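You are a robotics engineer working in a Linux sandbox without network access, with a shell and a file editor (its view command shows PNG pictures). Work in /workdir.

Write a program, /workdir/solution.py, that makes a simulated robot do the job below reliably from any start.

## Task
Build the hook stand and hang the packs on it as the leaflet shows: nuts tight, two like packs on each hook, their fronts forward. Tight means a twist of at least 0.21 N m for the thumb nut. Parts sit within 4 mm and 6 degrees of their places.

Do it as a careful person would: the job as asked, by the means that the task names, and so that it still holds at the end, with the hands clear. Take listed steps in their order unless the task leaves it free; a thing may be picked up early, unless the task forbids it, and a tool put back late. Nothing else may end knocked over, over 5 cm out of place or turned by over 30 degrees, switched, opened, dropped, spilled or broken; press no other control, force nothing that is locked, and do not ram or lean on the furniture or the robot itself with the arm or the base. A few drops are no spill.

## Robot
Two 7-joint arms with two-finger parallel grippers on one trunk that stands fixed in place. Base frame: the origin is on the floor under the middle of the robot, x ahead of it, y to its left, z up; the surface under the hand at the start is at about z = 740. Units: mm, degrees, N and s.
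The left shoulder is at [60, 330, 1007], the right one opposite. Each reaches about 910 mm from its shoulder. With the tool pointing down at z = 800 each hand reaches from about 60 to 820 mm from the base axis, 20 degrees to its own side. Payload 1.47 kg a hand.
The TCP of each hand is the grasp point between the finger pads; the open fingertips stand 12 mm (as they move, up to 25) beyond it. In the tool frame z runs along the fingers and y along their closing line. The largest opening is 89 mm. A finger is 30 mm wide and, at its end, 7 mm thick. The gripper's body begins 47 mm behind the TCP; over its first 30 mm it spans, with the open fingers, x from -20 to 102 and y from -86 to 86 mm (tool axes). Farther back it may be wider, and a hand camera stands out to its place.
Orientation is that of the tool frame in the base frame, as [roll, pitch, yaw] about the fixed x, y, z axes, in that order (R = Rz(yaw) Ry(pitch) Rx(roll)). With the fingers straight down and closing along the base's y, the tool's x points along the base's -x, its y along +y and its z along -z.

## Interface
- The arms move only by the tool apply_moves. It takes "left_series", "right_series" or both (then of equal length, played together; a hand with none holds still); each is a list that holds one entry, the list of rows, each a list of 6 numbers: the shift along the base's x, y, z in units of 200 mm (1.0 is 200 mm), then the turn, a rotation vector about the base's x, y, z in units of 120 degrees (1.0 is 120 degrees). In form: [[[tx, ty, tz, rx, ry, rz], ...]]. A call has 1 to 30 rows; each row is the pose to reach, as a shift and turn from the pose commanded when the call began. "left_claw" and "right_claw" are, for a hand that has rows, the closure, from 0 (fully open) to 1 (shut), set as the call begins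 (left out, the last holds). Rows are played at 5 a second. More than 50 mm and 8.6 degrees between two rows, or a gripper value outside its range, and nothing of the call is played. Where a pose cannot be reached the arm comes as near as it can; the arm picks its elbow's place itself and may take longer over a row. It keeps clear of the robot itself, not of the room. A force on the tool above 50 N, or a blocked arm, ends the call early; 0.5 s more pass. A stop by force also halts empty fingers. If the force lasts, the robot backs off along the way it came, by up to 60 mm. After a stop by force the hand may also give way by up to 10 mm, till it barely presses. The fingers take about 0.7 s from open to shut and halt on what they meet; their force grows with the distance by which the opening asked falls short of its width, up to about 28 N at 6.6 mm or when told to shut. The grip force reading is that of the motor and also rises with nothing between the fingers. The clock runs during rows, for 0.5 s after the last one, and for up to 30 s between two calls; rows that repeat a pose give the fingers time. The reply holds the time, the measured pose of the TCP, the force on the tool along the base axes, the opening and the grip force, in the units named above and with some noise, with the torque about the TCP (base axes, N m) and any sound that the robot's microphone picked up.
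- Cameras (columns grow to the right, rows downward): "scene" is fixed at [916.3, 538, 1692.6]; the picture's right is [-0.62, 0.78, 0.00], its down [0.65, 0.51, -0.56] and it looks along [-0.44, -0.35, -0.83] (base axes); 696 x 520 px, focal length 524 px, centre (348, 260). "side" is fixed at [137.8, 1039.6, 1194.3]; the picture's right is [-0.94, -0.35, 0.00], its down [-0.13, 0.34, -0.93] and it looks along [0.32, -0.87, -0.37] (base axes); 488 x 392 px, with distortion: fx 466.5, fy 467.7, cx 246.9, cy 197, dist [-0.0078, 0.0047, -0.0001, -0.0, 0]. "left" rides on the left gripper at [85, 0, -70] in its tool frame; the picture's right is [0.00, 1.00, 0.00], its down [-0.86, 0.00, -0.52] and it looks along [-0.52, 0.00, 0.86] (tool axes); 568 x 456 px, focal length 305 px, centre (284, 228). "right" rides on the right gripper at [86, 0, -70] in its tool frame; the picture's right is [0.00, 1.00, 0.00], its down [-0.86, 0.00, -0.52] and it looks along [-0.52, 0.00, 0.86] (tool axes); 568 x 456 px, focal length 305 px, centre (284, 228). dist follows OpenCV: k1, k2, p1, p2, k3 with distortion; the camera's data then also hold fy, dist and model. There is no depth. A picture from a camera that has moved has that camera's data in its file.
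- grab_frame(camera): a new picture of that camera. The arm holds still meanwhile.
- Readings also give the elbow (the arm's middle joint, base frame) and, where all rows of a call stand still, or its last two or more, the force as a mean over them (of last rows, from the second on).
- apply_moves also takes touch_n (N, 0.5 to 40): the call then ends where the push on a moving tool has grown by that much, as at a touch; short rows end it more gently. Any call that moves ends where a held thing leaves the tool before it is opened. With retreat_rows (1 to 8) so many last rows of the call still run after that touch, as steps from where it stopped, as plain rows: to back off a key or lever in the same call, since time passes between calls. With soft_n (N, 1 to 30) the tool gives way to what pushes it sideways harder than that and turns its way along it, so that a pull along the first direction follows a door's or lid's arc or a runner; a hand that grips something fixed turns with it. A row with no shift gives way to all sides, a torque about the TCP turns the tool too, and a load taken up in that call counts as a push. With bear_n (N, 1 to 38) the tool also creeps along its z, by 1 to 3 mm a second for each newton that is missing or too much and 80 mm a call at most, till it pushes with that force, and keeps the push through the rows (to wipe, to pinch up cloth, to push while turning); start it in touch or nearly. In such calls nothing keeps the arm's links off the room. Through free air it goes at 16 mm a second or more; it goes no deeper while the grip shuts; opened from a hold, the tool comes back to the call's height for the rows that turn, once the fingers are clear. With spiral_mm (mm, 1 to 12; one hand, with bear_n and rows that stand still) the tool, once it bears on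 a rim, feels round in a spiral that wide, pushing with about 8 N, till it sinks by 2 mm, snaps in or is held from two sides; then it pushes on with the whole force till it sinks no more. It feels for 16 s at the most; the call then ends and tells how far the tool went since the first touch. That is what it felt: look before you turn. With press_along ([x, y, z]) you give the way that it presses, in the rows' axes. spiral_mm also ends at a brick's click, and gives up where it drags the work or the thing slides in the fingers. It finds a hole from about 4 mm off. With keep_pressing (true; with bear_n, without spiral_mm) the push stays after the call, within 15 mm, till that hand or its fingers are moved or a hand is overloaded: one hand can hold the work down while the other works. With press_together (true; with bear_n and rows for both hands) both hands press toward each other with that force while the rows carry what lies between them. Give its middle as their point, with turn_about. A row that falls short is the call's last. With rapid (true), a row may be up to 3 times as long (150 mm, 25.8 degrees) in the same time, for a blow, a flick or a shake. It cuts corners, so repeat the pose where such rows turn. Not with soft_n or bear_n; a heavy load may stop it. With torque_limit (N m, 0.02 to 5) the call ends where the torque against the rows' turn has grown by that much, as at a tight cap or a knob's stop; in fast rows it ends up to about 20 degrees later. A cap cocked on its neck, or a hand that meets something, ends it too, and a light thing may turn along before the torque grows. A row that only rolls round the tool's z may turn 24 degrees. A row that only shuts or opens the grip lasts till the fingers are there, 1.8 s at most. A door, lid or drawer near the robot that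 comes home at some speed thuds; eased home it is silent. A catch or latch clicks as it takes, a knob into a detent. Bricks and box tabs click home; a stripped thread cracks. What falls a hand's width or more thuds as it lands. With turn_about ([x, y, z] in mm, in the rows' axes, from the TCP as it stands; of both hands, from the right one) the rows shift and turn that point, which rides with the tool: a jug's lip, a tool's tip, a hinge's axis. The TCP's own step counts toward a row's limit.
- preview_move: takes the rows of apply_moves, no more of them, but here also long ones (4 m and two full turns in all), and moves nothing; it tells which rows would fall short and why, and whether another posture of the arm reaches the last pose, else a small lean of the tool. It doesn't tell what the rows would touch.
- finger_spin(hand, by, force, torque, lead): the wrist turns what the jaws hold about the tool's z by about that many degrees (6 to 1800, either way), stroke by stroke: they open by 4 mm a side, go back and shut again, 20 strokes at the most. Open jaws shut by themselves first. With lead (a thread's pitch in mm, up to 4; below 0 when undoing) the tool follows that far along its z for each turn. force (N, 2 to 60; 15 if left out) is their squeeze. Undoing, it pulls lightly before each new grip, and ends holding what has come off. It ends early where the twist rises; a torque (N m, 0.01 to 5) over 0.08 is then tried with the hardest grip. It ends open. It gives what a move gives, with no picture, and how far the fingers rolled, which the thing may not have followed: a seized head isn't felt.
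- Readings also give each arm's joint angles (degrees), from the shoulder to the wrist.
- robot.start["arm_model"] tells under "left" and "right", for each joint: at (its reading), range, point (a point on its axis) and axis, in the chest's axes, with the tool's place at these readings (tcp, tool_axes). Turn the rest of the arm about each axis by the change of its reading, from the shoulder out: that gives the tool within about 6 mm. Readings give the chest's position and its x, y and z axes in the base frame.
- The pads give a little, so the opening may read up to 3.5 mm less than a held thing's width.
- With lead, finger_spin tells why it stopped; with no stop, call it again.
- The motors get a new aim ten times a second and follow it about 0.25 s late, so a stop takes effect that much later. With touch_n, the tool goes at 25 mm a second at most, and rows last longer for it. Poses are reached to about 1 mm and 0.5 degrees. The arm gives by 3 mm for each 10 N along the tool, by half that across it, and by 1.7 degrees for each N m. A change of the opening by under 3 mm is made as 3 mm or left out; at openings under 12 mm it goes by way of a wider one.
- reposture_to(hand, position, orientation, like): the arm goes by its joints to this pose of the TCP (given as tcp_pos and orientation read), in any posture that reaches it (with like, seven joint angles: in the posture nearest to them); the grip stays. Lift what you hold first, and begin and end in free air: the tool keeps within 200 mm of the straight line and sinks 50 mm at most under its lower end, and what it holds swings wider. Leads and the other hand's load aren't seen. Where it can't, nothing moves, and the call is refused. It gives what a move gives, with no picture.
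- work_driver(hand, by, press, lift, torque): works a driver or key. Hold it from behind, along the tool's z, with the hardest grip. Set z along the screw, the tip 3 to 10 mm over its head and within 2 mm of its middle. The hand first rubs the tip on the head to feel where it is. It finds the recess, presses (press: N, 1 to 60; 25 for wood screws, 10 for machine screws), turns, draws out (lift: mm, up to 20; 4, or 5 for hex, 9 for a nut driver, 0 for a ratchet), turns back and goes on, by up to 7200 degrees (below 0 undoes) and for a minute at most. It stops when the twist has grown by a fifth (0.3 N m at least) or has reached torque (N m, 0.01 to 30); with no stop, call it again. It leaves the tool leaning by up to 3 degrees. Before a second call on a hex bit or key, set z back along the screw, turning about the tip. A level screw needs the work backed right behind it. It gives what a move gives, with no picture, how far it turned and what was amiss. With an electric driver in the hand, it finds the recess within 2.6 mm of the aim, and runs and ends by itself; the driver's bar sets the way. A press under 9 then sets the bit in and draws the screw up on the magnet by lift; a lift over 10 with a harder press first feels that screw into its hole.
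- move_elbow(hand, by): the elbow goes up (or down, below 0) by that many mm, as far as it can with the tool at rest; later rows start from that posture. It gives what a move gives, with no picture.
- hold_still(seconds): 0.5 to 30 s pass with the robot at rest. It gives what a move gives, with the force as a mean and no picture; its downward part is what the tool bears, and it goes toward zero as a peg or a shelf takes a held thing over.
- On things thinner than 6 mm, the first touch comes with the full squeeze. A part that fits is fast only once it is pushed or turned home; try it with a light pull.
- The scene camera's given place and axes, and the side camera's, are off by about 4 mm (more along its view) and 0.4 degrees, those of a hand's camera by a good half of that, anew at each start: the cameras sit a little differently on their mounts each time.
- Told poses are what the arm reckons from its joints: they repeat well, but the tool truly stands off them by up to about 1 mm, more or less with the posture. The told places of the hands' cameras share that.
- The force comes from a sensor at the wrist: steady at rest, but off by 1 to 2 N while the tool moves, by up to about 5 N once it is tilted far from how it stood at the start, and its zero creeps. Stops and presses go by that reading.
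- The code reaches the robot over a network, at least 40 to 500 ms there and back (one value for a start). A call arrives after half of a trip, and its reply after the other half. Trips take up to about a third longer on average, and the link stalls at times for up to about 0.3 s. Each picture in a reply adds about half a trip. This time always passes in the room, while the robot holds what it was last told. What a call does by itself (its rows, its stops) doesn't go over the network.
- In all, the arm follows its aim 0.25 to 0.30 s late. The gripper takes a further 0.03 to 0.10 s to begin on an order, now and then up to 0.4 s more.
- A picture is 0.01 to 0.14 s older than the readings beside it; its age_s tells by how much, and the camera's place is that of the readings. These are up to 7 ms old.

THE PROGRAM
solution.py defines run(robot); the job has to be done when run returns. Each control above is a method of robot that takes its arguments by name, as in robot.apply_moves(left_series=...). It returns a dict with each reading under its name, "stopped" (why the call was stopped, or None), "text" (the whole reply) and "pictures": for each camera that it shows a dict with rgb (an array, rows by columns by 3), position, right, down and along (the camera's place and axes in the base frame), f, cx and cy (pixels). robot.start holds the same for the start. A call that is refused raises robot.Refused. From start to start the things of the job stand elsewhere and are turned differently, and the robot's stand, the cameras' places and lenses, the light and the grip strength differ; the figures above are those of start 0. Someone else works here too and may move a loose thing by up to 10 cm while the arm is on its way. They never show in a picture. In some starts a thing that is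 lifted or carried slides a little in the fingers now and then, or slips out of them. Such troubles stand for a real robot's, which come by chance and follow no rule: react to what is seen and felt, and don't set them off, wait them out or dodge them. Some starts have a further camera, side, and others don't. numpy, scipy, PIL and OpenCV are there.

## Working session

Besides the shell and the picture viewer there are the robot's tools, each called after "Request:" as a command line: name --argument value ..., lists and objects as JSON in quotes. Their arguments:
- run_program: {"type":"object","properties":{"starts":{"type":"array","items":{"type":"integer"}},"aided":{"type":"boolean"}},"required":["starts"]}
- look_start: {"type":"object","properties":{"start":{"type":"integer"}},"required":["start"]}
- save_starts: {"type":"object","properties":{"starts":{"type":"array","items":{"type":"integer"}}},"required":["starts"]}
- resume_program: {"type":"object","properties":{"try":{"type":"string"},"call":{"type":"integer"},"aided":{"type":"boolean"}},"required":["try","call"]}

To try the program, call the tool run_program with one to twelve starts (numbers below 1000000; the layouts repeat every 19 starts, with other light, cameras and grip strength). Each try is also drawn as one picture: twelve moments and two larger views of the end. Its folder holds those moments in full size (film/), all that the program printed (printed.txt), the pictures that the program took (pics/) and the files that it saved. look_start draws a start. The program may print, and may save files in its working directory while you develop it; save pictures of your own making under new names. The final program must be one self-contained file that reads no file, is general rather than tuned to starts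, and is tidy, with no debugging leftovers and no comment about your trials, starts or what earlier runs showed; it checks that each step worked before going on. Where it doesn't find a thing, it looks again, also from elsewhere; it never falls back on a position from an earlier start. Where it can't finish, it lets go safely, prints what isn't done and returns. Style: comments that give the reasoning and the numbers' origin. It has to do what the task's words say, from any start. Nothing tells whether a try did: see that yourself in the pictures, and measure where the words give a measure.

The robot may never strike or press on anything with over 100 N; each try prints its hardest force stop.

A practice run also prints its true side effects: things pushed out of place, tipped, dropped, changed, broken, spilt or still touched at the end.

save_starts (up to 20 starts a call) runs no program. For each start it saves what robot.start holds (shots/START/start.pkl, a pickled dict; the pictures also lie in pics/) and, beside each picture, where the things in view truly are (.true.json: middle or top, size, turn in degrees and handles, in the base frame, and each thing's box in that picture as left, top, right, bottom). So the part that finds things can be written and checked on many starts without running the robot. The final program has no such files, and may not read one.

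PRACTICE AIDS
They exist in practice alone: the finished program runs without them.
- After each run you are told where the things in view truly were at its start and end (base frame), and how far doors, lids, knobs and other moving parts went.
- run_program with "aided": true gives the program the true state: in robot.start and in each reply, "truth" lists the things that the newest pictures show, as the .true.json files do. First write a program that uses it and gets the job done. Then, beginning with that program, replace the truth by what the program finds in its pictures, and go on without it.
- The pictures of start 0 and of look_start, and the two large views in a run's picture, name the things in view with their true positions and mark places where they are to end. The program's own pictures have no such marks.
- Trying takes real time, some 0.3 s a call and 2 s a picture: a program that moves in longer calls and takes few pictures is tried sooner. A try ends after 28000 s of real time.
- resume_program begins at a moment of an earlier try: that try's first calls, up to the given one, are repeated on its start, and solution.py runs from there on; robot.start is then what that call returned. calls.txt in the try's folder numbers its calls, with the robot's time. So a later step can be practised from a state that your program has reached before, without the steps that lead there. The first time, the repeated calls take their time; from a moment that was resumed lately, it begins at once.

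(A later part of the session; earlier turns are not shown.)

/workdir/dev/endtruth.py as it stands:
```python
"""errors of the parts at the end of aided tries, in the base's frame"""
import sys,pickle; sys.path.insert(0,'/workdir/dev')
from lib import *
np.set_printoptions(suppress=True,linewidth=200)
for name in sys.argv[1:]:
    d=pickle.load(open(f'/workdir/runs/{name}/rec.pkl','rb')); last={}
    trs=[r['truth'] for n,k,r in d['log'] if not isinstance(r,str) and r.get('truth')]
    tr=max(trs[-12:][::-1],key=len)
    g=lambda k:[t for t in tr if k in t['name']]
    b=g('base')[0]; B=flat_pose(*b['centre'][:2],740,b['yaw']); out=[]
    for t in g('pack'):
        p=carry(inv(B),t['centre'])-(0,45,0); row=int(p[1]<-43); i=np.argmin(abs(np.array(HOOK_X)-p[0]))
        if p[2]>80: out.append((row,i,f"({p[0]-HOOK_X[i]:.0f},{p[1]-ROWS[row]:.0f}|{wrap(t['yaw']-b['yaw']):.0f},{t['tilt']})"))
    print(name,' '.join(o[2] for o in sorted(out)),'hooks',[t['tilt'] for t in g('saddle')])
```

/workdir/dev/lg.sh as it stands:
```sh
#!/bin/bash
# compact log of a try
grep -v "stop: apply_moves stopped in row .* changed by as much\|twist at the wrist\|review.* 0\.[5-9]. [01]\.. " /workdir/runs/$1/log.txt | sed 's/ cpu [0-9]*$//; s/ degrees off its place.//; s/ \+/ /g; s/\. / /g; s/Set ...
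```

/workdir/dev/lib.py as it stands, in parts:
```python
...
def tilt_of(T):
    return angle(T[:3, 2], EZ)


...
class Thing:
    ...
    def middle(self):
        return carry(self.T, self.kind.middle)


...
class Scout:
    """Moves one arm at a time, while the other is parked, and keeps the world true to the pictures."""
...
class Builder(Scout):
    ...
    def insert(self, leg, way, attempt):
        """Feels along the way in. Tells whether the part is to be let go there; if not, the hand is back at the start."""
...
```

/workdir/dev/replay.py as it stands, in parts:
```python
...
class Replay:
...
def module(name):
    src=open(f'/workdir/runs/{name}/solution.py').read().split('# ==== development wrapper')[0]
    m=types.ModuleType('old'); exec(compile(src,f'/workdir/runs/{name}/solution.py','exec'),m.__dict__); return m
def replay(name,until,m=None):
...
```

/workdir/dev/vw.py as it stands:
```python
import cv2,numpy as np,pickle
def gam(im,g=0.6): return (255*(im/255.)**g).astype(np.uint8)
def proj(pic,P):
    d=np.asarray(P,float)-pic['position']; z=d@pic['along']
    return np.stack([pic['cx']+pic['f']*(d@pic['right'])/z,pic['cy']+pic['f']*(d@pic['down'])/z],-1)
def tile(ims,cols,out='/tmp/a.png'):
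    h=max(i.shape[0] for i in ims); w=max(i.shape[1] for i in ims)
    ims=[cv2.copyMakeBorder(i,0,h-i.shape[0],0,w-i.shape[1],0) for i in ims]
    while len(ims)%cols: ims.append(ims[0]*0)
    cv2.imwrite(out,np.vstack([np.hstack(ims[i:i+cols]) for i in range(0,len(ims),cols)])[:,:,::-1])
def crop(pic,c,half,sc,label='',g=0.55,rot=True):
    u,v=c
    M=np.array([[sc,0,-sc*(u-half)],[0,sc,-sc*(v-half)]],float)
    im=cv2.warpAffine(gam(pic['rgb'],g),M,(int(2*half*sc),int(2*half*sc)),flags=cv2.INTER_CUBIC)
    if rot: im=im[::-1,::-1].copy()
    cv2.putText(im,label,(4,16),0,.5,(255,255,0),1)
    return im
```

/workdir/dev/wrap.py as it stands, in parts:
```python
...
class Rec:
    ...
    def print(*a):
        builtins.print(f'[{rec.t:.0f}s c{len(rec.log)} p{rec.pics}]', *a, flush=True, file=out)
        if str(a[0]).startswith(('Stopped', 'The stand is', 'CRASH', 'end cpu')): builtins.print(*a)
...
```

```bash
cd /workdir; python dev/endtruth.py $(cd runs; ls -d 021_* | grep -v 71); bash dev/lg.sh 021_start71; for r in $(cd runs; ls -d 021_* | grep -v 71); do echo == $r; bash dev/lg.sh $r | grep -v " sits \|-> [lrchbf]\|in hand\|^$" | cut -c1-130; done
```

```text
021_start11 (-1,1|-2,2) (-2,0|0,1) (-1,1|-2,3) (0,1|0,1) (-2,1|-1,3) (-2,-2|0,3) (-2,1|-1,3) (0,1|0,1) hooks [4, 3, 4, 3]
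021_start22 (2,-1|-1,1) (-0,0|-1,4) (-0,2|-2,3) (1,-1|0,1) (2,-0|0,1) (-0,-1|0,3) (-0,2|-1,3) (1,0|0,1) hooks [4, 4, 4, 4]
021_start25 (-0,-1|-1,4) (-0,-1|-1,3) (-0,-0|-2,3) (1,0|0,1) (-0,-1|0,2) (-1,0|0,4) (0,-0|0,4) (1,0|0,1) hooks [3, 3, 3, 3]
021_start26 (-1,1|-2,1) (-1,0|-2,2) (1,-1|-3,2) (1,-1|-1,1) (-2,-0|-1,2) (-1,-1|-2,3) (-0,-0|-3,2) (1,-2|0,1) hooks [3, 3, 3, 3]
021_start55 (-1,-1|0,1) (0,-1|-2,1) (0,-2|-1,1) (0,-2|0,1) (-0,-0|-1,3) (-0,-0|-1,3) (-0,-1|0,3) (1,0|0,1) hooks [4, 4, 4, 4]
021_start57 (0,0|-2,4) (1,-0|-1,1) (1,1|-2,2) (2,-1|0,1) (0,-1|0,4) (0,1|-1,4) (2,2|-1,2) (2,-0|0,1) hooks [3, 3, 3, 3]
021_start58 (-1,-1|-2,3) (-2,-0|-2,4) (-2,-1|-2,3) (-1,-1|0,1) (-0,-1|0,3) (-1,-0|-1,4) (-1,0|-1,3) (-0,0|0,1) hooks [3, 3, 3, 3]
021_start65 (1,-2|0,1) (-0,0|-1,2) (-0,1|-1,2) (1,1|0,1) (0,-2|-1,3) (0,1|0,1) (-1,1|0,3) (1,-0|1,1) hooks [3, 3, 3, 3]
021_start66 (-2,-0|-1,4) (-1,1|-2,2) (-1,2|-3,3) (-1,0|1,1) (-0,-1|0,4) (-1,0|-1,2) (0,-1|2,4) (-1,2|1,1) hooks [3, 3, 3, 3]
021_start69 (-0,-2|-1,4) (0,-1|-1,3) (0,-0|-1,2) (0,-1|0,1) (-0,-0|1,4) (-0,-1|0,3) (0,1|0,4) (-0,0|0,1) hooks [3, 3, 3, 3]
021_start81 (0,-1|0,1) (-1,2|1,1) (0,1|-2,3) (-1,0|1,1) (-0,-1|0,4) (-0,-0|0,1) (-0,-1|0,3) (1,0|0,1) hooks [3, 3, 3, 3]
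[255s c164 p50] left post [555 350 748.] -> left post cost 0.1 tilts 0 0 G [ 0 0 123.]
[292s c185 p54] The left post sits 0.4 mm and 0.2
[300s c191 p56] left post [555 280 748.] -> right post cost 0.2 tilts 0 0 G [ 0 0 123.]
[319s c200 p58] in hand [-0.6 0.3 -0.5] [0 4 0.]
[358s c223 p63] ! the post does not go in.
[378s c234 p65] The post is not where it was.
[378s c234 p65] ! the post has to be sought.
[406s c249 p70] The post is not where it was.
[406s c249 p70] ! the post has to be sought.
[431s c264 p75] The post is not where it was.
[431s c264 p75] ! the post has to be sought.
[459s c279 p80] The post is not where it was.
[459s c279 p80] ! the post has to be sought.
[484s c294 p85] The post is not where it was.
[484s c294 p85] ! the post has to be sought.
[484s c294 p85] Stopped: the right post cannot be put in place.
[489s c296 p85] 
[489s c296 p85] end
== 021_start11
[218s c134 p37] stop: apply_moves stopped in row 22 (left hand): the held thing left the tool; the commanded pose is now the
[218s c134 p37] ! the post slipped out of the fingers.
[218s c134 p37] The post is not where it was.
[263s c159 p44] ! the post is not seen in the fingers as it was taken.
[284s c170 p46] examine post: moved 99.7 mm 94 deg, up [1 0 0.]
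[318s c186 p50] ! the post is not seen in the fingers as it was taken.
[347s c199 p52] examine post: moved 17.9 mm 180 deg, up [ 1 0.04 -0 ]
[652s c290 p72] left nut [466 373 748.] -> spot cost 5.2 tilts 3 0 G [ 0 0 29.]
[898s c352 p84] examine hook: moved 0.6 mm 5 deg, up [-0 0 1.]
[993s c409 p97] ! the hook or a neighbour has moved.
[998s c415 p99] The hook is not where it was.
[998s c415 p99] ! the hook has to be sought.
[1162s c510 p119] stop: apply_moves stopped in row 4 (right hand): the held thing left the tool; the commanded pose is now the
[1162s c510 p119] ! the pink pack slipped out of the fingers.
[1162s c510 p119] The pink pack is not where it was.
[1332s c605 p143] examine yellow pack: moved 3.4 mm 0 deg, up [0 0.01 1 ]
[1710s c800 p188] The stand is built and all packs hang on it.
[1710s c800 p188] end
== 021_start22
[1162s c518 p124] stop: apply_moves stopped in row 14 (right hand): the held thing left the tool; the commanded pose is now th
[1162s c518 p124] ! the yellow pack slipped out of the fingers.
[1162s c518 p124] The yellow pack is not where it was.
[1195s c541 p130] stop: apply_moves stopped in row 9 (right hand): the held thing left the tool; the commanded pose is now the
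[1195s c541 p130] ! the yellow pack slipped out of the fingers.
[1195s c541 p130] The yellow pack is not where it was.
[1384s c664 p161] examine pink pack: moved 1.2 mm 8 deg, up [0.06 0.02 1 ]
[1437s c695 p168] The stand is built and all packs hang on it.
[1437s c695 p168] end
== 021_start25
[1322s c614 p148] The stand is built and all packs hang on it.
[1322s c614 p148] end
== 021_start26
[495s c207 p54] left nut [665 107 741.] -> spot cost 5.3 tilts 6 0 G [ 0 0 33.]
[805s c305 p76] examine hook: moved 3.7 mm 1 deg, up [-0.01 -0 1 ]
[1233s c527 p126] stop: apply_moves stopped in row 27 (right hand): the held thing left the tool; the commanded pose is now th
[1233s c527 p126] ! the pink pack slipped out of the fingers.
[1233s c527 p126] The pink pack is not where it was.
[1429s c628 p150] stop: apply_moves stopped in row 22 (right hand): the held thing left the tool; the commanded pose is now th
[1429s c628 p150] ! the purple pack slipped out of the fingers.
[1429s c628 p150] The purple pack is not where it was.
[1520s c677 p163] The stand is built and all packs hang on it.
[1520s c677 p163] end
== 021_start55
[528s c206 p54] left nut [479 541 740.] -> spot cost 3.4 tilts 3 0 G [ 0 0 29.]
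[995s c364 p90] left hook [398 432 748.] -> spot cost 3.1 tilts 0 0 G [ 0 6 38.]
[1552s c657 p160] The stand is built and all packs hang on it.
[1552s c657 p160] end
== 021_start57
[888s c318 p78] left hook [287 383 751.] -> spot cost 31.0 tilts 60 30 G [ 23 -58 8.]
[915s c326 p79] stop: apply_moves stopped in row 14 (left hand): the held thing left the tool; the commanded pose is now the
[915s c326 p79] ! the hook slipped out of the fingers.
[915s c326 p79] The hook is not where it was.
[937s c341 p84] left hook [358 444 759.] -> spot cost 31.0 tilts 60 30 G [ 23 -58 8.]
[991s c364 p89] examine hook: moved 3.9 mm 1 deg, up [ 1 0 -0.]
[991s c364 p89] left hook [374 584 750.] -> spot cost 25.2 tilts 23 68 G [27 0 32.]
[1636s c673 p159] The stand is built and all packs hang on it.
[1636s c673 p159] end
== 021_start58
[232s c155 p43] ! the bar or a neighbour has moved.
[236s c161 p45] The bar is not where it was.
[236s c161 p45] ! the bar has to be sought.
[503s c233 p62] left nut [515 277 749.] -> spot cost 2.5 tilts 4 0 G [ 0 0 29.]
[866s c361 p89] stop: apply_moves stopped in row 3 (left hand): the held thing left the tool; the commanded pose is now the 
[866s c361 p89] ! the hook slipped out of the fingers.
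[866s c361 p89] The hook is not where it was.
[928s c403 p101] stop: apply_moves stopped in row 6 (right hand): the held thing left the tool; the commanded pose is now the
[928s c403 p101] ! the hook slipped out of the fingers.
[928s c403 p101] The hook is not where it was.
[1028s c453 p112] left hook [665 120 740.] -> spot cost 17.5 tilts 15 15 G [ 0 -11 42.]
[1540s c748 p180] The stand is built and all packs hang on it.
[1540s c748 p180] end
== 021_start65
[328s c180 p49] ! the nut or a neighbour has moved.
[850s c297 p75] left hook [344 303 748.] -> spot cost 8.8 tilts 0 0 G [ 0 -17 43.]
[943s c343 p85] left hook [393 246 748.] -> spot cost 8.3 tilts 0 0 G [ 0 -17 43.]
[1564s c639 p153] The stand is built and all packs hang on it.
[1564s c639 p153] end
== 021_start66
[269s c157 p43] ! the bar or a neighbour has moved.
[275s c163 p45] The bar is not where it was.
[275s c163 p45] ! the bar has to be sought.
[355s c205 p56] left nut [621 343 754.] -> spot cost 26.2 tilts 60 30 G [-19 0 28.]
[398s c226 p60] examine nut: moved 6.2 mm 1 deg, up [0 0 1.]
[621s c269 p70] right nut [491 210 748.] -> spot cost 8.8 tilts 6 0 G [-10 0 30.]
[1266s c540 p132] right purple pack [ 740 -539 740.] -> spot cost 4.1 tilts 7 8 G [ 0 -3 77.]
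[1586s c711 p172] The stand is built and all packs hang on it.
[1586s c711 p172] end
== 021_start69
[368s c185 p48] left nut [634 397 740.] -> spot cost 3.0 tilts 3 0 G [ 0 0 29.]
[634s c258 p63] ! the fingers did not get hold of the nut.
[639s c264 p65] The nut is not where it was.
[639s c264 p65] ! the nut has to be sought.
[1168s c470 p110] right yellow pack [ 663 -287 740.] -> spot cost 2.6 tilts 7 8 G [ 0 -3 77.]
[1443s c605 p140] right yellow pack [ 452 -373 740.] -> spot cost 0.3 tilts 0 0 G [ 0 -5 77.]
[1589s c677 p156] right purple pack [ 766 -431 740.] -> spot cost 2.2 tilts 0 0 G [ 0 -5 77.]
[1698s c734 p168] The stand is built and all packs hang on it.
[1698s c734 p168] end
== 021_start81
[731s c274 p67] stop: apply_moves stopped in row 1 (left hand): the held thing left the tool; the commanded pose is now the 
[731s c274 p67] ! the hook slipped out of the fingers.
[731s c274 p67] The hook is not where it was.
[769s c301 p76] left hook [572 151 750.] -> spot cost 20.2 tilts 37 52 G [23 0 39.]
[1234s c551 p129] stop: apply_moves stopped in row 23 (right hand): the held thing left the tool; the commanded pose is now th
[1234s c551 p129] ! the yellow pack slipped out of the fingers.
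[1234s c551 p129] The yellow pack is not where it was.
[1418s c665 p158] The stand is built and all packs hang on it.
[1418s c665 p158] end
```

```bash
cd /workdir && cat dev/calls.py dev/film.py; cat runs/021_start71/log.txt | cut -c1-200 | head -24; python dev/calls.py 021_start71 192 236
```

```text
"""calls.py try from to: the recorded calls"""
import sys; sys.path.insert(0,'/workdir/dev')
from replay import *
R=Replay(sys.argv[1]); np.set_printoptions(suppress=True,linewidth=200); p=0
for i,(n,a,r) in enumerate(R.log,1):
    if not isinstance(r,str): p+=len(r['pictures'])
    if int(sys.argv[2])<=i<=int(sys.argv[3]):
        if isinstance(r,str): print(i,n,r); continue
        if n=='grab_frame': print(i,'pic',p-1); continue
        h=a.get('hand') or ('left' if 'left_series' in a else 'right'); rows=a.get(h+'_series',[[]])[0]
        o={k:(round(89*(1-v),1) if 'claw' in k else v) for k,v in a.items() if 'series' not in k and k not in('hand','like','position','orientation')}
        print(i,n[:6],len(rows),np.round(np.array(rows[-1][:3])*200,1) if rows else '',o,'tcp',np.round(r[h+'_tcp_pos'],1),'F',np.round(r[h+'_wrist_force'],1),'open',r[h+'_opening'],'g',r[h+'_grasp_force'],(r['stopped'] or '')[:int(sys.argv[4]) if len(sys.argv)>4 else 60],r.get('sound','') or '')
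import sys,glob,cv2,numpy as np
sys.path.insert(0,'/workdir/dev')
from vw import *
ims=[]
for a in sys.argv[1:]:
    name,k=a.split(':'); fs=sorted(glob.glob(f'/workdir/runs/{name}/'+('film/*.png' if k[0]=='f' else 'pics/*.png')))
    if k[0]=='f': f=fs[int(k[1:])]
    else:
        from replay import Replay
        f=Replay(name).files[int(k)]
    print(f); im=gam(cv2.imread(f)[...,::-1],.7); cv2.putText(im,a,(4,16),0,.5,(255,255,0),1); ims.append(im)
tile(ims,min(len(ims),3) if len(ims)!=4 else 2)
[255s c164 p50] left post [555. 350. 748.] -> left post cost 0.1 tilts 0 0 G [  0.   0. 123.] cpu 80
[292s c185 p54] The left post sits 0.4 mm and 0.2 degrees off its place.
[300s c191 p56] left post [555. 280. 748.] -> right post cost 0.2 tilts 0 0 G [  0.   0. 123.] cpu 84
[319s c200 p58]    in hand [-0.6  0.3 -0.5] [0. 4. 0.]
[322s c201 p58]    stop: apply_moves stopped in row 10 (left hand): the force on the tool changed by as much as was asked; the 
[329s c205 p59]    stop: apply_moves stopped in row 9 (left hand): the force on the tool changed by as much as was asked; the c
[335s c209 p60]    stop: apply_moves stopped in row 10 (left hand): the force on the tool changed by as much as was asked; the 
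[342s c213 p61]    stop: apply_moves stopped in row 11 (left hand): the force on the tool changed by as much as was asked; the 
[348s c217 p62]    stop: apply_moves stopped in row 11 (left hand): the force on the tool changed by as much as was asked; the 
[355s c221 p63]    stop: apply_moves stopped in row 11 (left hand): the force on the tool changed by as much as was asked; the 
[358s c223 p63] Setback: the post does not go in.
[360s c224 p63]    stop: apply_moves stopped in row 7 (left hand): the force on the tool changed by as much as was asked; the c
[378s c234 p65] The post is not where it was.
[378s c234 p65] Setback: the post has to be sought.
[406s c249 p70] The post is not where it was.
[406s c249 p70] Setback: the post has to be sought.
[431s c264 p75] The post is not where it was.
[431s c264 p75] Setback: the post has to be sought.
[459s c279 p80] The post is not where it was.
[459s c279 p80] Setback: the post has to be sought.
[484s c294 p85] The post is not where it was.
[484s c294 p85] Setback: the post has to be sought.
[484s c294 p85] Stopped: the right post cannot be put in place.
[489s c296 p85] Not done: right post, crossbar, left nut, right nut, hook 1, hook 2, hook 3, hook 4, back pink pack, back yellow pack, back blue pack, back purple pack, front pink pack, front yellow pTraceback (most recent call last):
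  File "/workdir/dev/calls.py", line 12, in <module>
    print(i,n[:6],len(rows),np.round(np.array(rows[-1][:3])*200,1) if rows else '',o,'tcp',np.round(r[h+'_tcp_pos'],1),'F',np.round(r[h+'_wrist_force'],1),'open',r[h+'_opening'],'g',r[h+'_grasp_force'],(r['stopped'] or '')[:int(sys.argv[4]) if len(sys.argv)>4 else 60],r.get('sound','') or '')
                                                                                                    ~^^^^^^^^^^^^^^
KeyError: 'left_tcp_pos'
```

```bash
cd /workdir && sed -i "s/        if n=='grab_frame'/        if n=='preview_move': print(i,'preview',r['text'][:150]) if 'every' not in r['text'] else 0; continue\n        if n=='grab_frame'/" dev/calls.py; python dev/calls.py 021_start71 192 236 | cut -c1-190; python - <<'E'
import sys; sys.path.insert(0,'/workdir/dev')
from replay import *
R=Replay('021_start71'); last=None
for i,(n,a,r) in enumerate(R.log,1):
    if 190<i<240 and not isinstance(r,str) and r.get('truth'):
        t=[(x['centre'],x['yaw'],x['tilt']) for x in r['truth'] if 'post' in x['name']]
        if t!=last: print(i,t); last=t
E
python dev/film.py 021_start71:56 021_start71:57 021_start71:62 021_start71:63 021_start71:64 021_start71:66
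```

```text
193 apply_ 2 [-12.4   0.6  21.5] {'left_claw': 32.0} tcp [555.5 279.9 925.7] F [-0.2  0.4  0. ] open 31.7 g 0.1  
194 pic 56
195 apply_ 12 [ -0.3  -0.  -55. ] {'touch_n': 5} tcp [554.9 279.9 871.1] F [0.  0.2 0.1] open 31.7 g 0.1  
196 apply_ 2 [0. 0. 0.] {'left_claw': 8.0} tcp [554.8 280.  871.1] F [0.1 0.2 0.2] open 16.0 g 18.9  
197 apply_ 7 [ 0.  0. 42.] {'touch_n': 8} tcp [554.8 280.  913.5] F [ 0.1  0.1 -0.7] open 16.0 g 18.9  
199 apply_ 27 [ -69.2 -449.1    3.5] {} tcp [ 485.  -169.   916.3] F [-0.2  0.3 -0.7] open 16.0 g 19.8  
200 pic 57
201 apply_ 19 [ -0.3   0.6 -48.8] {'touch_n': 7} tcp [ 486.  -169.   901.7] F [-0.1  0.1  0.4] open 16.0 g 19.3 stopped in row 10 (left hand): the force on the tool changed 
202 apply_ 4 [-0.3  0.1  4.6] {} tcp [ 484.8 -168.1  906.2] F [-0.1  0.6 -0.8] open 16.0 g 19.3  
203 apply_ 4 [ 0.3 -0.5 10.7] {'touch_n': 5} tcp [ 485.9 -168.4  916.6] F [ 0.2  0.5 -0.5] open 16.0 g 19.4  
204 pic 58
205 apply_ 19 [  0.4  -0.  -49.5] {'touch_n': 7} tcp [ 486.1 -169.   901.9] F [-0.2  0.4  0.7] open 16.0 g 19.6 stopped in row 9 (left hand): the force on the tool changed  
206 apply_ 4 [-0.2  0.1  4.4] {} tcp [ 486.  -168.5  905.8] F [ 0.   0.4 -0.5] open 16.0 g 19.6  
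207 apply_ 4 [-0.5 -0.1 10.8] {'touch_n': 5} tcp [ 485.1 -168.1  916.6] F [ 0.3  0.6 -0.8] open 16.0 g 19.4  
208 pic 59
209 apply_ 19 [ -0.5  -1.6 -49.1] {'touch_n': 7} tcp [ 484.7 -170.6  901.8] F [0.1 0.1 0.9] open 16.0 g 19.3 stopped in row 10 (left hand): the force on the tool changed 
210 apply_ 4 [0.1 0.1 4.5] {} tcp [ 484.7 -170.3  905.7] F [ 0.   0.5 -0.2] open 16.0 g 19.5  
211 apply_ 4 [ 0.3  0.2 11. ] {'touch_n': 5} tcp [ 485.3 -169.8  916.8] F [-0.1  0.1 -0.6] open 16.0 g 19.2  
212 pic 60
213 apply_ 20 [  1.5   2.8 -49.3] {'touch_n': 7} tcp [ 486.6 -167.1  901.6] F [0.1 0.2 0.6] open 16.0 g 19.1 stopped in row 11 (left hand): the force on the tool changed 
214 apply_ 4 [-0.  -0.   4.5] {} tcp [ 486.6 -167.1  906.2] F [ 0.1  0.4 -0.6] open 16.0 g 19.7  
215 apply_ 4 [-0.1 -0.2 10.3] {'touch_n': 5} tcp [ 486.3 -166.8  916.4] F [ 0.4  0.5 -0.6] open 16.0 g 19.7  
216 pic 61
217 apply_ 20 [ -3.8  -1.9 -49. ] {'touch_n': 7} tcp [ 482.9 -169.3  901.7] F [-0.2  0.   0.3] open 16.0 g 19.2 stopped in row 11 (left hand): the force on the tool changed 
218 apply_ 4 [-0.1  0.   4.5] {} tcp [ 483.  -168.9  905.6] F [ 0.   0.4 -0.8] open 16.0 g 19.3  
219 apply_ 4 [-0.3 -0.3 11.1] {'touch_n': 5} tcp [ 482.  -169.3  917.1] F [ 0.1  0.3 -0.4] open 16.0 g 19.4  
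220 pic 62
221 apply_ 20 [  5.   -1.1 -49.1] {'touch_n': 7} tcp [ 487.8 -171.3  901.7] F [-0.1  0.1  0.3] open 16.0 g 19.5 stopped in row 11 (left hand): the force on the tool changed 
222 apply_ 4 [-0.   0.3  4.5] {} tcp [ 486.9 -170.   906.1] F [-0.1  0.3 -0.5] open 16.0 g 19.5  
223 apply_ 4 [ 0.7 -0.2 10.7] {'touch_n': 5} tcp [ 488.2 -170.6  916.5] F [ 0.1  0.2 -0.8] open 16.0 g 19.5  
224 apply_ 26 [  0.    0.  -72.8] {'touch_n': 4} tcp [ 488.4 -170.4  901.8] F [0.1 0.1 0.4] open 16.0 g 18.7 stopped in row 7 (left hand): the force on the tool changed  
225 apply_ 2 [0. 0. 0.] {'left_claw': 30.0} tcp [ 488.4 -170.4  901.8] F [-0.1  0.4  0.2] open 30.4 g 0.1  
226 apply_ 7 [ 0.1  3.9 54.9] {} tcp [ 488.1 -166.6  956.5] F [0.  0.4 0.4] open 30.4 g 0.0  
228 apply_ 26 [-188.1  726.6  123.5] {'left_claw': 89.0} tcp [ 299.8  560.3 1080.1] F [0.  0.4 0.1] open 88.8 g 0.1  
230 apply_ 15 [ 176.5  393.4 -145.6] {} tcp [ 476.5 -166.4  934.9] F [-0.1  0.2 -0.1] open 88.8 g 0.0  
231 pic 63
233 apply_ 10 [  4.3  38.5 -10. ] {} tcp [ 480.6 -127.9  924.7] F [ 0.  -0.2 -0.1] open 88.8 g 0.2  
234 pic 64
236 apply_ 4 [-4.5 25.5 42.1] {} tcp [ 476.2 -102.6  966.2] F [ 0.   0.4 -0.3] open 88.8 g 0.0  
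191 [([487.0, 123.0, 826.0], -90.0, 0), ([555.0, 280.0, 827.0], -90.0, 0)]
197 [([487.0, 123.0, 826.0], -90.0, 0), ([555.0, 280.0, 870.0], -90.0, 0)]
198 [([487.0, 123.0, 826.0], -90.0, 0), ([555.0, 280.0, 869.0], -90.0, 0)]
199 [([487.0, 123.0, 826.0], -90.0, 0), ([485.0, -169.0, 872.0], -180.0, 0)]
200 [([487.0, 123.0, 826.0], -90.0, 0), ([486.0, -169.0, 873.0], -180.0, 0)]
201 [([487.0, 123.0, 826.0], -90.0, 0), ([486.0, -172.0, 858.0], 180.0, 4)]
202 [([487.0, 123.0, 826.0], -90.0, 0), ([485.0, -171.0, 863.0], 180.0, 4)]
203 [([487.0, 123.0, 826.0], -90.0, 0), ([486.0, -171.0, 873.0], 180.0, 4)]
205 [([487.0, 123.0, 826.0], -90.0, 0), ([486.0, -172.0, 858.0], 180.0, 4)]
206 [([487.0, 123.0, 826.0], -90.0, 0), ([486.0, -171.0, 862.0], 180.0, 4)]
207 [([487.0, 123.0, 826.0], -90.0, 0), ([486.0, -171.0, 873.0], 180.0, 3)]
209 [([487.0, 123.0, 826.0], -90.0, 0), ([485.0, -173.0, 858.0], 180.0, 3)]
210 [([487.0, 123.0, 826.0], -90.0, 0), ([485.0, -173.0, 862.0], 180.0, 3)]
211 [([487.0, 123.0, 826.0], -90.0, 0), ([485.0, -172.0, 873.0], 180.0, 3)]
213 [([487.0, 123.0, 826.0], -90.0, 0), ([487.0, -170.0, 858.0], 180.0, 3)]
214 [([487.0, 123.0, 826.0], -90.0, 0), ([487.0, -170.0, 863.0], 180.0, 3)]
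215 [([487.0, 123.0, 826.0], -90.0, 0), ([487.0, -169.0, 873.0], 180.0, 3)]
217 [([487.0, 123.0, 826.0], -90.0, 0), ([483.0, -172.0, 858.0], 179.0, 3)]
218 [([487.0, 123.0, 826.0], -90.0, 0), ([483.0, -171.0, 862.0], 179.0, 3)]
219 [([487.0, 123.0, 826.0], -90.0, 0), ([482.0, -172.0, 874.0], 180.0, 3)]
220 [([487.0, 123.0, 826.0], -90.0, 0), ([482.0, -172.0, 873.0], 180.0, 3)]
221 [([487.0, 123.0, 826.0], -90.0, 0), ([488.0, -173.0, 858.0], -180.0, 3)]
222 [([487.0, 123.0, 826.0], -90.0, 0), ([487.0, -172.0, 863.0], 180.0, 3)]
223 [([487.0, 123.0, 826.0], -90.0, 0), ([488.0, -173.0, 873.0], 180.0, 3)]
224 [([487.0, 123.0, 826.0], -90.0, 0), ([488.0, -173.0, 858.0], 180.0, 3)]
225 [([487.0, 123.0, 826.0], -90.0, 0), ([478.0, -81.0, 769.0], -177.0, 104)]
/workdir/runs/021_start71/pics/223_left.png
/workdir/runs/021_start71/pics/230_left.png
/workdir/runs/021_start71/pics/252_left.png
/workdir/runs/021_start71/pics/264_right.png
/workdir/runs/021_start71/pics/267_right.png
/workdir/runs/021_start71/pics/274_right.png
```

View /tmp/a.png

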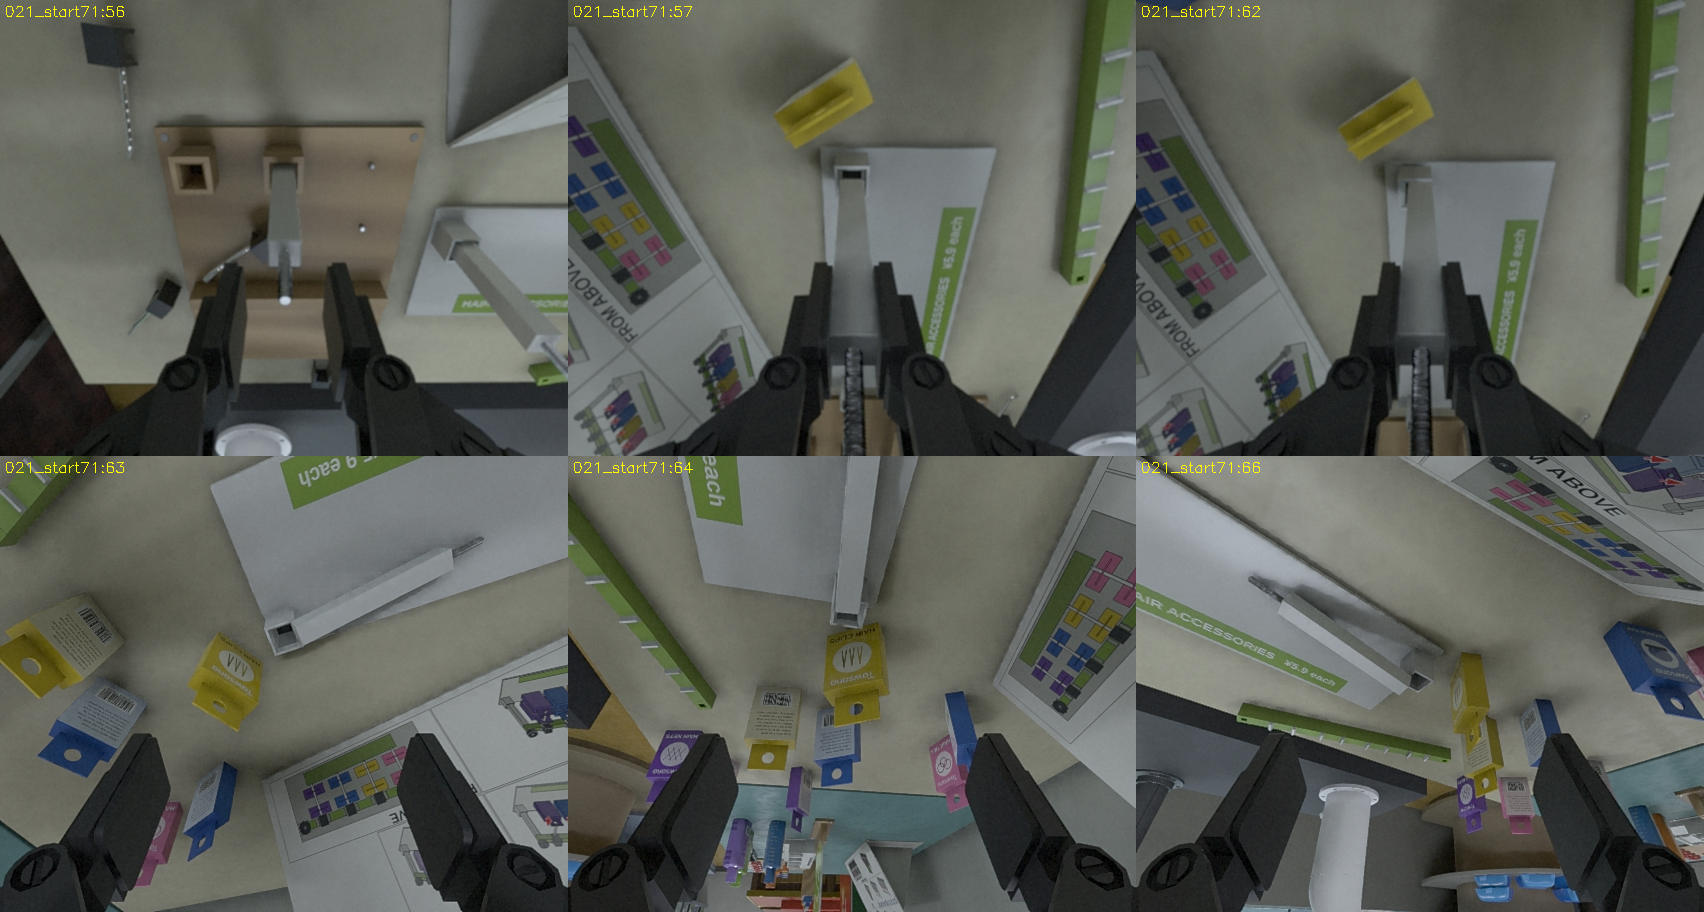

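```bash
cd /workdir && cat > /tmp/t.py <<'E'
import sys; sys.path.insert(0,'/workdir/dev')
from replay import *
np.set_printoptions(suppress=True,linewidth=200,precision=2)
name='021_start71'; m=module(name); m.PATIENCE=5
f=m.find
def find(names,colour,views,*a):
    r=f(names,colour,views,*a); print(names,colour,len(views),a[2:4],[(round(float(q),2),t.middle.round().tolist(),round(m.tilt_of(t.T))) for q,t in r][:7]); return r
m.find=find
mt=m.Scout.locate
def locate(self,thing,views):
    T=thing.T
    try: mt(self,thing,views)
    finally: print('locate',thing,T[:3,3],T[:3,2],'->',thing.T[:3,3],thing.T[:3,2])
m.Scout.locate=locate
B,m=replay(name,270,m)
E
python /tmp/t.py; python dev/calls.py 021_start11 128 215 | cut -c1-170 | grep -v "pic"; grep -n "post" runs/021_start11/log.txt | cut -c1-170
```

```text
['base'] green 20 () [(0.33, [390.0, -24.0, 747.0], 0), (0.07, [286.0, -158.0, 747.0], 0)]
['board'] wood 20 (0, 0) [(0.61, [440.0, 274.0, 758.0], 0)]
['bar'] green 20 (0, 0) [(0.48, [304.0, -203.0, 750.0], 0)]
['easel'] green 20 (0, 0) []
['pack'] pink 20 (0, 0) [(0.68, [675.0, -412.0, 789.0], 0), (0.65, [337.0, -532.0, 789.0], 0)]
['pack'] yellow 20 (0, 0) [(0.66, [501.0, -225.0, 789.0], 0), (0.63, [428.0, -329.0, 789.0], 0)]
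['pack'] blue 20 (0, 0) [(0.64, [504.0, -357.0, 789.0], 0), (0.5, [645.0, -314.0, 789.0], 0)]
['pack'] purple 20 (0, 0) [(0.64, [294.0, -454.0, 789.0], 0), (0.54, [467.0, -566.0, 789.0], 0)]
['hook', 'nut'] dark 20 (0, 0) [(0.56, [364.0, 217.0, 761.0], 177), (0.47, [691.0, 266.0, 749.0], 0), (0.41, [640.0, 394.0, 756.0], 0), (0.4, [266.0, 229.0, 750.0], 90), (0.38, [488.0, 294.0, 762.0], 1), (0.35, [409.0, 406.0, 756.0], 0), (0.17, [653.0, -315.0, 751.0], 88)]
['post'] grey 20 (0, 0) [(0.37, [554.0, 279.0, 812.0], 0), (0.3, [555.0, 349.0, 812.0], 0), (0.13, [901.0, 25.0, 767.0], 83), (0.12, [539.0, 274.0, 838.0], 1), (0.1, [225.0, 235.0, 833.0], 5), (0.09, [717.0, 222.0, 752.0], 95)]
['easel'] green 18 (0, 300) [(0.52, [650.0, -157.0, 763.0], 0)]
locate base [440.45 -23.54 740.  ] [-0.  0.  1.] -> [441.04 -23.51 740.  ] [-0.  0.  1.]
locate base [441.01 -23.52 740.  ] [0. 0. 1.] -> [441.32 -22.92 740.  ] [0. 0. 1.]
locate base [441.27 -23.26 740.  ] [0. 0. 1.] -> [440.95 -23.21 740.  ] [0. 0. 1.]
locate post [555.04 349.61 748.  ] [0. 0. 1.] -> [554.96 349.57 748.  ] [ 0. -0.  1.]
The left post sits 0.4 mm and 0.2 degrees off its place.
locate post [554.92 279.29 748.  ] [-0.  0.  1.] -> [555.05 279.78 748.  ] [0. 0. 1.]
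Setback: the post does not go in.
The post is not where it was.
locate post [ 488.23 -170.95  778.17] [0. 0. 1.] -> [ 488.23 -170.95  778.17] [0. 0. 1.]
Setback: the post has to be sought.
['post'] grey 3 (0, 300) [(0.37, [669.0, -407.0, 818.0], 15), (0.23, [358.0, -504.0, 798.0], 78), (0.19, [358.0, -490.0, 799.0], 125), (0.12, [507.0, -342.0, 809.0], 115), (0.1, [487.0, -168.0, 845.0], 3), (0.09, [483.0, -169.0, 815.0], 4), (0.08, [471.0, -126.0, 755.0], 90)]
The post is not where it was.
locate post [ 657.47 -396.    756.12] [ 0.18 -0.18  0.97] -> [ 657.47 -396.    756.12] [ 0.18 -0.18  0.97]
Setback: the post has to be sought.
['post'] grey 3 (0, 300) [(0.41, [429.0, -591.0, 756.0], 93), (0.26, [473.0, -549.0, 807.0], 5)]
The post is not where it was.
locate post [ 469.42 -541.95  759.4 ] [-0.64 -0.77 -0.06] -> [ 469.42 -541.95  759.4 ] [-0.64 -0.77 -0.06]
Setback: the post has to be sought.
128 apply_ 2 [-13.1   0.5  21.6] {'left_claw': 32.0} tcp [555.1 280.5 925.6] F [0.  0.3 0.3] open 31.7 g 0.2  
130 apply_ 13 [ -0.7   0.4 -55. ] {'touch_n': 5} tcp [554.2 280.7 871.1] F [0.1 0.  0.4] open 31.7 g 0.0  
131 apply_ 2 [0. 0. 0.] {'left_claw': 8.0} tcp [554.1 280.7 871.1] F [0.3 0.1 0.5] open 15.8 g 21.4  
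132 apply_ 7 [ 0.  0. 42.] {'touch_n': 8} tcp [554.  280.6 912.8] F [ 0.   0.2 -0.4] open 15.8 g 21.5  
134 apply_ 27 [ -43.6 -466.8    3.5] {} tcp [ 541.4 -120.5  976.5] F [ 0.  -0.1  0.3] open 7.6 g 0.0 stopped in row 22 (left hand): the held thing left the tool; 
136 apply_ 7 [-34.6 -60.   -9.7] {'left_claw': 89.0} tcp [ 506.6 -180.9  966.7] F [0.3 0.3 0.3] open 88.4 g 0.1  
139 apply_ 10 [-94.4  60.2 -35. ] {} tcp [ 412.1 -119.8  931.7] F [-0.5  1.1  0.5] open 88.4 g 0.0  
142 apply_ 21 [129.   -2.5  40.9] {} tcp [ 541.1 -122.6  973.1] F [-0.3  0.6  0.5] open 88.4 g 0.0  
143 apply_ 4 [19.2  2.2  5.6] {} tcp [ 561.  -120.8  978.6] F [-0.1  0.6  0.4] open 88.4 g 0.0  
146 apply_ 4 [ 10.1  35.6 -65.7] {} tcp [570.5 -84.7 912.6] F [0.1 0.2 0.5] open 88.4 g 0.0  
149 apply_ 10 [ 9.2 37.7 -9.9] {} tcp [580.2 -47.6 903.1] F [ 0.4 -0.8  1. ] open 88.4 g 0.1  
152 apply_ 19 [-22.1 -37.1  33.2] {'left_claw': 32.0} tcp [557.8 -84.6 935.9] F [-0.1  0.   0.3] open 31.7 g 0.0  
154 apply_ 13 [ -0.8  -0.2 -55. ] {'touch_n': 5} tcp [557.4 -84.7 881.2] F [0.  0.  0.4] open 31.7 g 0.1  
155 apply_ 2 [0. 0. 0.] {'left_claw': 8.0} tcp [557.4 -84.7 881.4] F [0.2 0.  0.3] open 15.8 g 21.1  
156 apply_ 7 [ 0.  0. 42.] {'touch_n': 8} tcp [557.3 -84.7 922.8] F [ 0.1  0.3 -0.4] open 15.8 g 21.9  
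158 apply_ 27 [ -46.2 -101.1   -6.4] {} tcp [ 511.3 -184.   916.5] F [0.7 2.7 0.4] open 17.2 g 23.9  
160 apply_ 26 [  0.    0.  -73.1] {'touch_n': 4} tcp [ 510.5 -184.4  901.8] F [-0.5  3.   0.1] open 17.2 g 23.6 stopped in row 7 (left hand): the force on the tool change
161 apply_ 2 [0. 0. 0.] {'left_claw': 31.2} tcp [ 510.5 -185.1  903.1] F [ 0.  -0.1  0.3] open 31.4 g 0.0  
162 apply_ 7 [ 0.  -0.8 55. ] {} tcp [ 510.5 -186.6  957.8] F [0.1 0.1 0.3] open 31.4 g 0.0  
164 apply_ 26 [-210.5  746.6  122.2] {'left_claw': 89.0} tcp [ 300.5  560.  1080.1] F [0.1 0.1 0.4] open 88.8 g 0.1  
166 apply_ 15 [ 198.6  380.6 -145.1] {} tcp [ 498.6 -178.6  934.5] F [0.  0.2 0.1] open 88.8 g 0.0  
169 apply_ 10 [ 4.3 38.4 -9.8] {} tcp [ 503.3 -141.   925.3] F [0.1 0.2 0.1] open 88.8 g 0.1  
172 apply_ 10 [-58.1 125.5 -42.8] {} tcp [444.6 -15.6 882.6] F [ 0.1  0.1 -0.2] open 88.8 g 0.0  
175 apply_ 12 [  0.1 -49.4  -0.1] {} tcp [445.2 -65.1 882.3] F [-0.1  0.3 -0.3] open 88.8 g 0.1  
178 apply_ 19 [103.4  10.3 -57.1] {'right_claw': 32.0} tcp [548.3 -54.1 825.3] F [0.1 0.4 0. ] open 31.7 g 0.0  
180 apply_ 13 [-15.8 -28.8 -43.7] {'touch_n': 5} tcp [532.2 -83.3 781.2] F [0.5 0.4 0. ] open 31.7 g 0.0  
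181 apply_ 2 [0. 0. 0.] {'right_claw': 8.0} tcp [532.4 -83.2 781.4] F [0.6 0.3 0.3] open 15.8 g 22.0  
182 apply_ 7 [ 0.  0. 42.] {'touch_n': 8} tcp [532.5 -83.4 823.5] F [ 0.3  0.3 -0.7] open 15.8 g 21.6  
184 apply_ 30 [ -15.5 -102.5  107.9] {} tcp [ 516.5 -185.8  930.9] F [-0.1  0.7 -0.8] open 15.8 g 21.0  
185 apply_ 7 [ -7.7 -25.8 -14.9] {} tcp [ 509.4 -211.6  916.4] F [ 0.1  0.3 -0.9] open 15.8 g 21.1  
188 apply_ 30 [ 129.6 -107.3   23.2] {} tcp [ 639.3 -319.1  939.4] F [-0.1  0.  -1. ] open 15.8 g 22.0  
189 apply_ 30 [  -7.2 -173.6  -59.9] {} tcp [ 632.  -492.3  879.1] F [-0.2  0.2 -0.9] open 15.8 g 21.7  
190 apply_ 4 [ -1.6  -6.7 -74.9] {} tcp [ 630.1 -499.5  804.6] F [-0.2  0.1 -0.8] open 15.8 g 21.1  
191 apply_ 18 [  0.    0.  -49.8] {'touch_n': 4} tcp [ 630.9 -499.   774.4] F [ 0.1 -0.1  0. ] open 15.8 g 21.3 stopped in row 13 (right hand): the force on the tool chan
192 apply_ 2 [0. 0. 0.] {'right_claw': 29.8} tcp [ 630.9 -499.   774.3] F [-0.1  0.1 -0.4] open 29.0 g 0.0  
193 apply_ 7 [  0.1 -33.4  43.7] {} tcp [ 630.2 -532.7  818.1] F [-0.1  0.  -0.3] open 29.0 g 0.1  
195 apply_ 7 [-6.2 55.1 65.1] {'right_claw': 89.0} tcp [ 624.3 -477.5  883. ] F [ 0.  -0.1 -0.4] open 88.8 g 0.0  
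198 apply_ 10 [-70.8   9.7 -21.3] {} tcp [ 553.6 -468.1  862.4] F [ 0.  -0.1 -0.3] open 88.8 g 0.0  
201 apply_ 17 [ 74.2  73.2 -43.7] {'right_claw': 32.0} tcp [ 627.8 -394.9  818.2] F [ 0.3  0.3 -0.2] open 31.7 g 0.0  
203 apply_ 13 [  1.9 -33.4 -43.5] {'touch_n': 5} tcp [ 628.9 -427.8  774.7] F [ 0.4  0.1 -0.4] open 31.7 g 0.0  
204 apply_ 2 [0. 0. 0.] {'right_claw': 8.0} tcp [ 629.  -427.7  774.8] F [ 0.5  0.2 -0.1] open 15.8 g 21.5  
205 apply_ 7 [ 0.  0. 42.] {'touch_n': 8} tcp [ 629.4 -428.1  816.6] F [ 0.4 -0.4 -1.3] open 15.8 g 22.1  
207 apply_ 30 [-39.8 143.9 105. ] {} tcp [ 589.9 -284.   921.3] F [ 0.6 -0.1 -0.9] open 15.8 g 21.1  
208 apply_ 30 [-79.9 125.8 -34.9] {} tcp [ 509.4 -158.2  886.5] F [ 0.7  0.1 -1. ] open 15.8 g 21.4  
209 apply_ 1 [ 0.1 -0.1  0.1] {} tcp [ 509.5 -158.5  886.4] F [ 0.7  0.  -1.1] open 15.8 g 21.4  
211 apply_ 19 [  0.1   0.1 -49.3] {'touch_n': 7} tcp [ 509.9 -158.3  842.5] F [ 0.2 -0.1 -0.2] open 15.8 g 21.5 stopped in row 19 (right hand): the force on the tool chan
212 apply_ 2 [0. 0. 0.] {'right_claw': 28.0} tcp [ 509.9 -158.3  842.5] F [ 0.1  0.  -0.6] open 28.4 g 0.0  
213 apply_ 4 [-0.  11.9  9.1] {} tcp [ 509.3 -146.5  851.3] F [ 0.3 -0.2 -0.7] open 28.4 g 0.1  
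214 apply_ 3 [-0.2 31.7 24.4] {} tcp [ 509.2 -114.8  875.7] F [ 0.6 -0.1 -0.5] open 28.4 g 0.0  
1:[159s c99 p30] left post [555. 350. 748.] -> left post cost 0.1 tilts 0 0 G [  0.   0. 123.] cpu 65
2:[195s c120 p34] The left post sits 0.4 mm and 1.0 degrees off its place.
3:[202s c126 p36] left post [555. 280. 748.] -> right post cost 1.0 tilts 0 0 G [  0.   0. 123.] cpu 67
5:[218s c134 p37] Setback: the post slipped out of the fingers.
6:[218s c134 p37] The post is not where it was.
7:[241s c150 p42] left post [558. -85. 758.] -> right post cost 1.1 tilts 0 0 G [  0.   0. 123.] cpu 76
8:[263s c159 p44] Setback: the post is not seen in the fingers as it was taken.
10:[284s c170 p46]    examine post: moved 99.7 mm 94 deg, up [1. 0. 0.]
11:[293s c176 p48] right post [ 475. -193.  755.] -> right post cost 21.4 tilts 37 52 G [  0. -27. 123.] cpu 83
12:[318s c186 p50] Setback: the post is not seen in the fingers as it was taken.
14:[347s c199 p52]    examine post: moved 17.9 mm 180 deg, up [ 1.    0.04 -0.  ]
15:[347s c199 p52] right post [ 631. -521.  748.] -> right post cost 21.6 tilts 38 52 G [  0. -27.  93.] cpu 87
17:[392s c220 p56] The right post sits 0.3 mm and 0.3 degrees off its place.
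18:[400s c226 p58] The left post sits 0.5 mm and 1.5 degrees off its place.
```

```bash
cd /workdir && python - <<'E'
import sys; sys.path.insert(0,'/workdir/dev')
from replay import *
R=Replay('021_start11'); last=None
for i,(n,a,r) in enumerate(R.log,1):
    if 132<i<213 and not isinstance(r,str) and r.get('truth'):
        t=[(x['centre'],x['yaw'],x['tilt']) for x in r['truth'] if 'post' in x['name'] and x['centre'][1]<50]
        if t!=last: print(i,t); last=t
E
python dev/film.py 021_start11:37 021_start11:40 021_start11:41 021_start11:43 021_start11:49 021_start11:53; cat dev/t_grip.py
```

```text
133 []
134 [([559.0, -85.0, 820.0], -161.0, 1)]
135 [([556.0, -91.0, 820.0], -161.0, 5)]
136 [([558.0, -84.0, 820.0], -160.0, 1)]
137 [([558.0, -85.0, 819.0], -160.0, 0)]
152 [([557.0, -85.0, 819.0], -160.0, 0)]
153 [([558.0, -85.0, 819.0], -160.0, 0)]
155 [([557.0, -85.0, 819.0], -161.0, 0)]
156 [([557.0, -85.0, 861.0], -161.0, 0)]
158 [([513.0, -177.0, 853.0], -90.0, 9)]
160 [([512.0, -176.0, 838.0], -90.0, 11)]
161 [([518.0, -177.0, 825.0], -86.0, 16)]
162 [([507.0, -135.0, 755.0], -131.0, 90)]
181 [([506.0, -135.0, 755.0], -33.0, 90)]
182 [([506.0, -135.0, 797.0], 2.0, 90)]
183 [([506.0, -135.0, 797.0], 6.0, 90)]
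184 [([506.0, -179.0, 869.0], 91.0, 159)]
185 [([510.0, -186.0, 859.0], 90.0, 180)]
188 [([611.0, -283.0, 897.0], 43.0, 120)]
189 [([630.0, -437.0, 852.0], -3.0, 90)]
190 [([630.0, -443.0, 778.0], -90.0, 90)]
191 [([631.0, -443.0, 748.0], 5.0, 90)]
192 [([631.0, -443.0, 748.0], -90.0, 90)]
204 [([630.0, -443.0, 748.0], -1.0, 90)]
205 [([631.0, -444.0, 790.0], 3.0, 90)]
206 [([630.0, -444.0, 790.0], 3.0, 90)]
207 [([585.0, -305.0, 900.0], -141.0, 66)]
208 [([510.0, -186.0, 870.0], -90.0, 0)]
211 [([511.0, -186.0, 826.0], -90.0, 0)]
212 [([510.0, -186.0, 826.0], -90.0, 0)]
/workdir/runs/021_start11/pics/160_left.png
/workdir/runs/021_start11/pics/171_left.png
/workdir/runs/021_start11/pics/174_left.png
/workdir/runs/021_start11/pics/185_left.png
/workdir/runs/021_start11/pics/215_right.png
/workdir/runs/021_start11/pics/242_right.png
import sys; sys.path.insert(0,'/workdir/dev')
from harvest import *
import lib as L
from lib import *
np.set_printoptions(suppress=True,linewidth=200)
for name in sys.argv[1:]:
    C=Cases(name,L)
    for c in C.of('grip'):
        B=C.builder(c); t=B.world.things[c['thing']]; v=C.view(B,c['view']); arm=B.arms[c['arm']=='right']
        T0=v.tool@inv(c['G']); tr=truth_of(v.truth,t.kind.name,carry(T0,t.shape.middle))
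        arm.load=Load(t,c['G'].copy(),0)
        try: B.check_grip(arm,v); G=arm.load.G
        except Trouble: G=None
        if tr is None or norm(tr['centre']-carry(T0,t.shape.middle))>25:
            D=inv(c['G'])@G if G is not None else np.eye(4)*np.nan
            print(name[4:],c['view'],t,'no truth',D[:3,3].round(1), G is not None and apart(G,c['G'])[1].round(1)); continue
        def e(G): return ((carry(v.tool@inv(G),t.shape.middle)-tr['centre'])@v.tool[:3,:3]).round(1)
        print(name[4:],c['view'],t.kind.name,'prior',e(c['G']),'new',e(G) if G is not None else None,'tilt',tr['tilt'],round(tilt_of(T0),1),G is not None and round(tilt_of(v.tool@inv(G)),1),'hand',round(angle(v.tool[:3,2],-EZ)),'share',G is not None and fit(close_shape(t),v.tool@inv(G),[v],(.01,)*6,reaches=(1.5,))[1].round(2))
```

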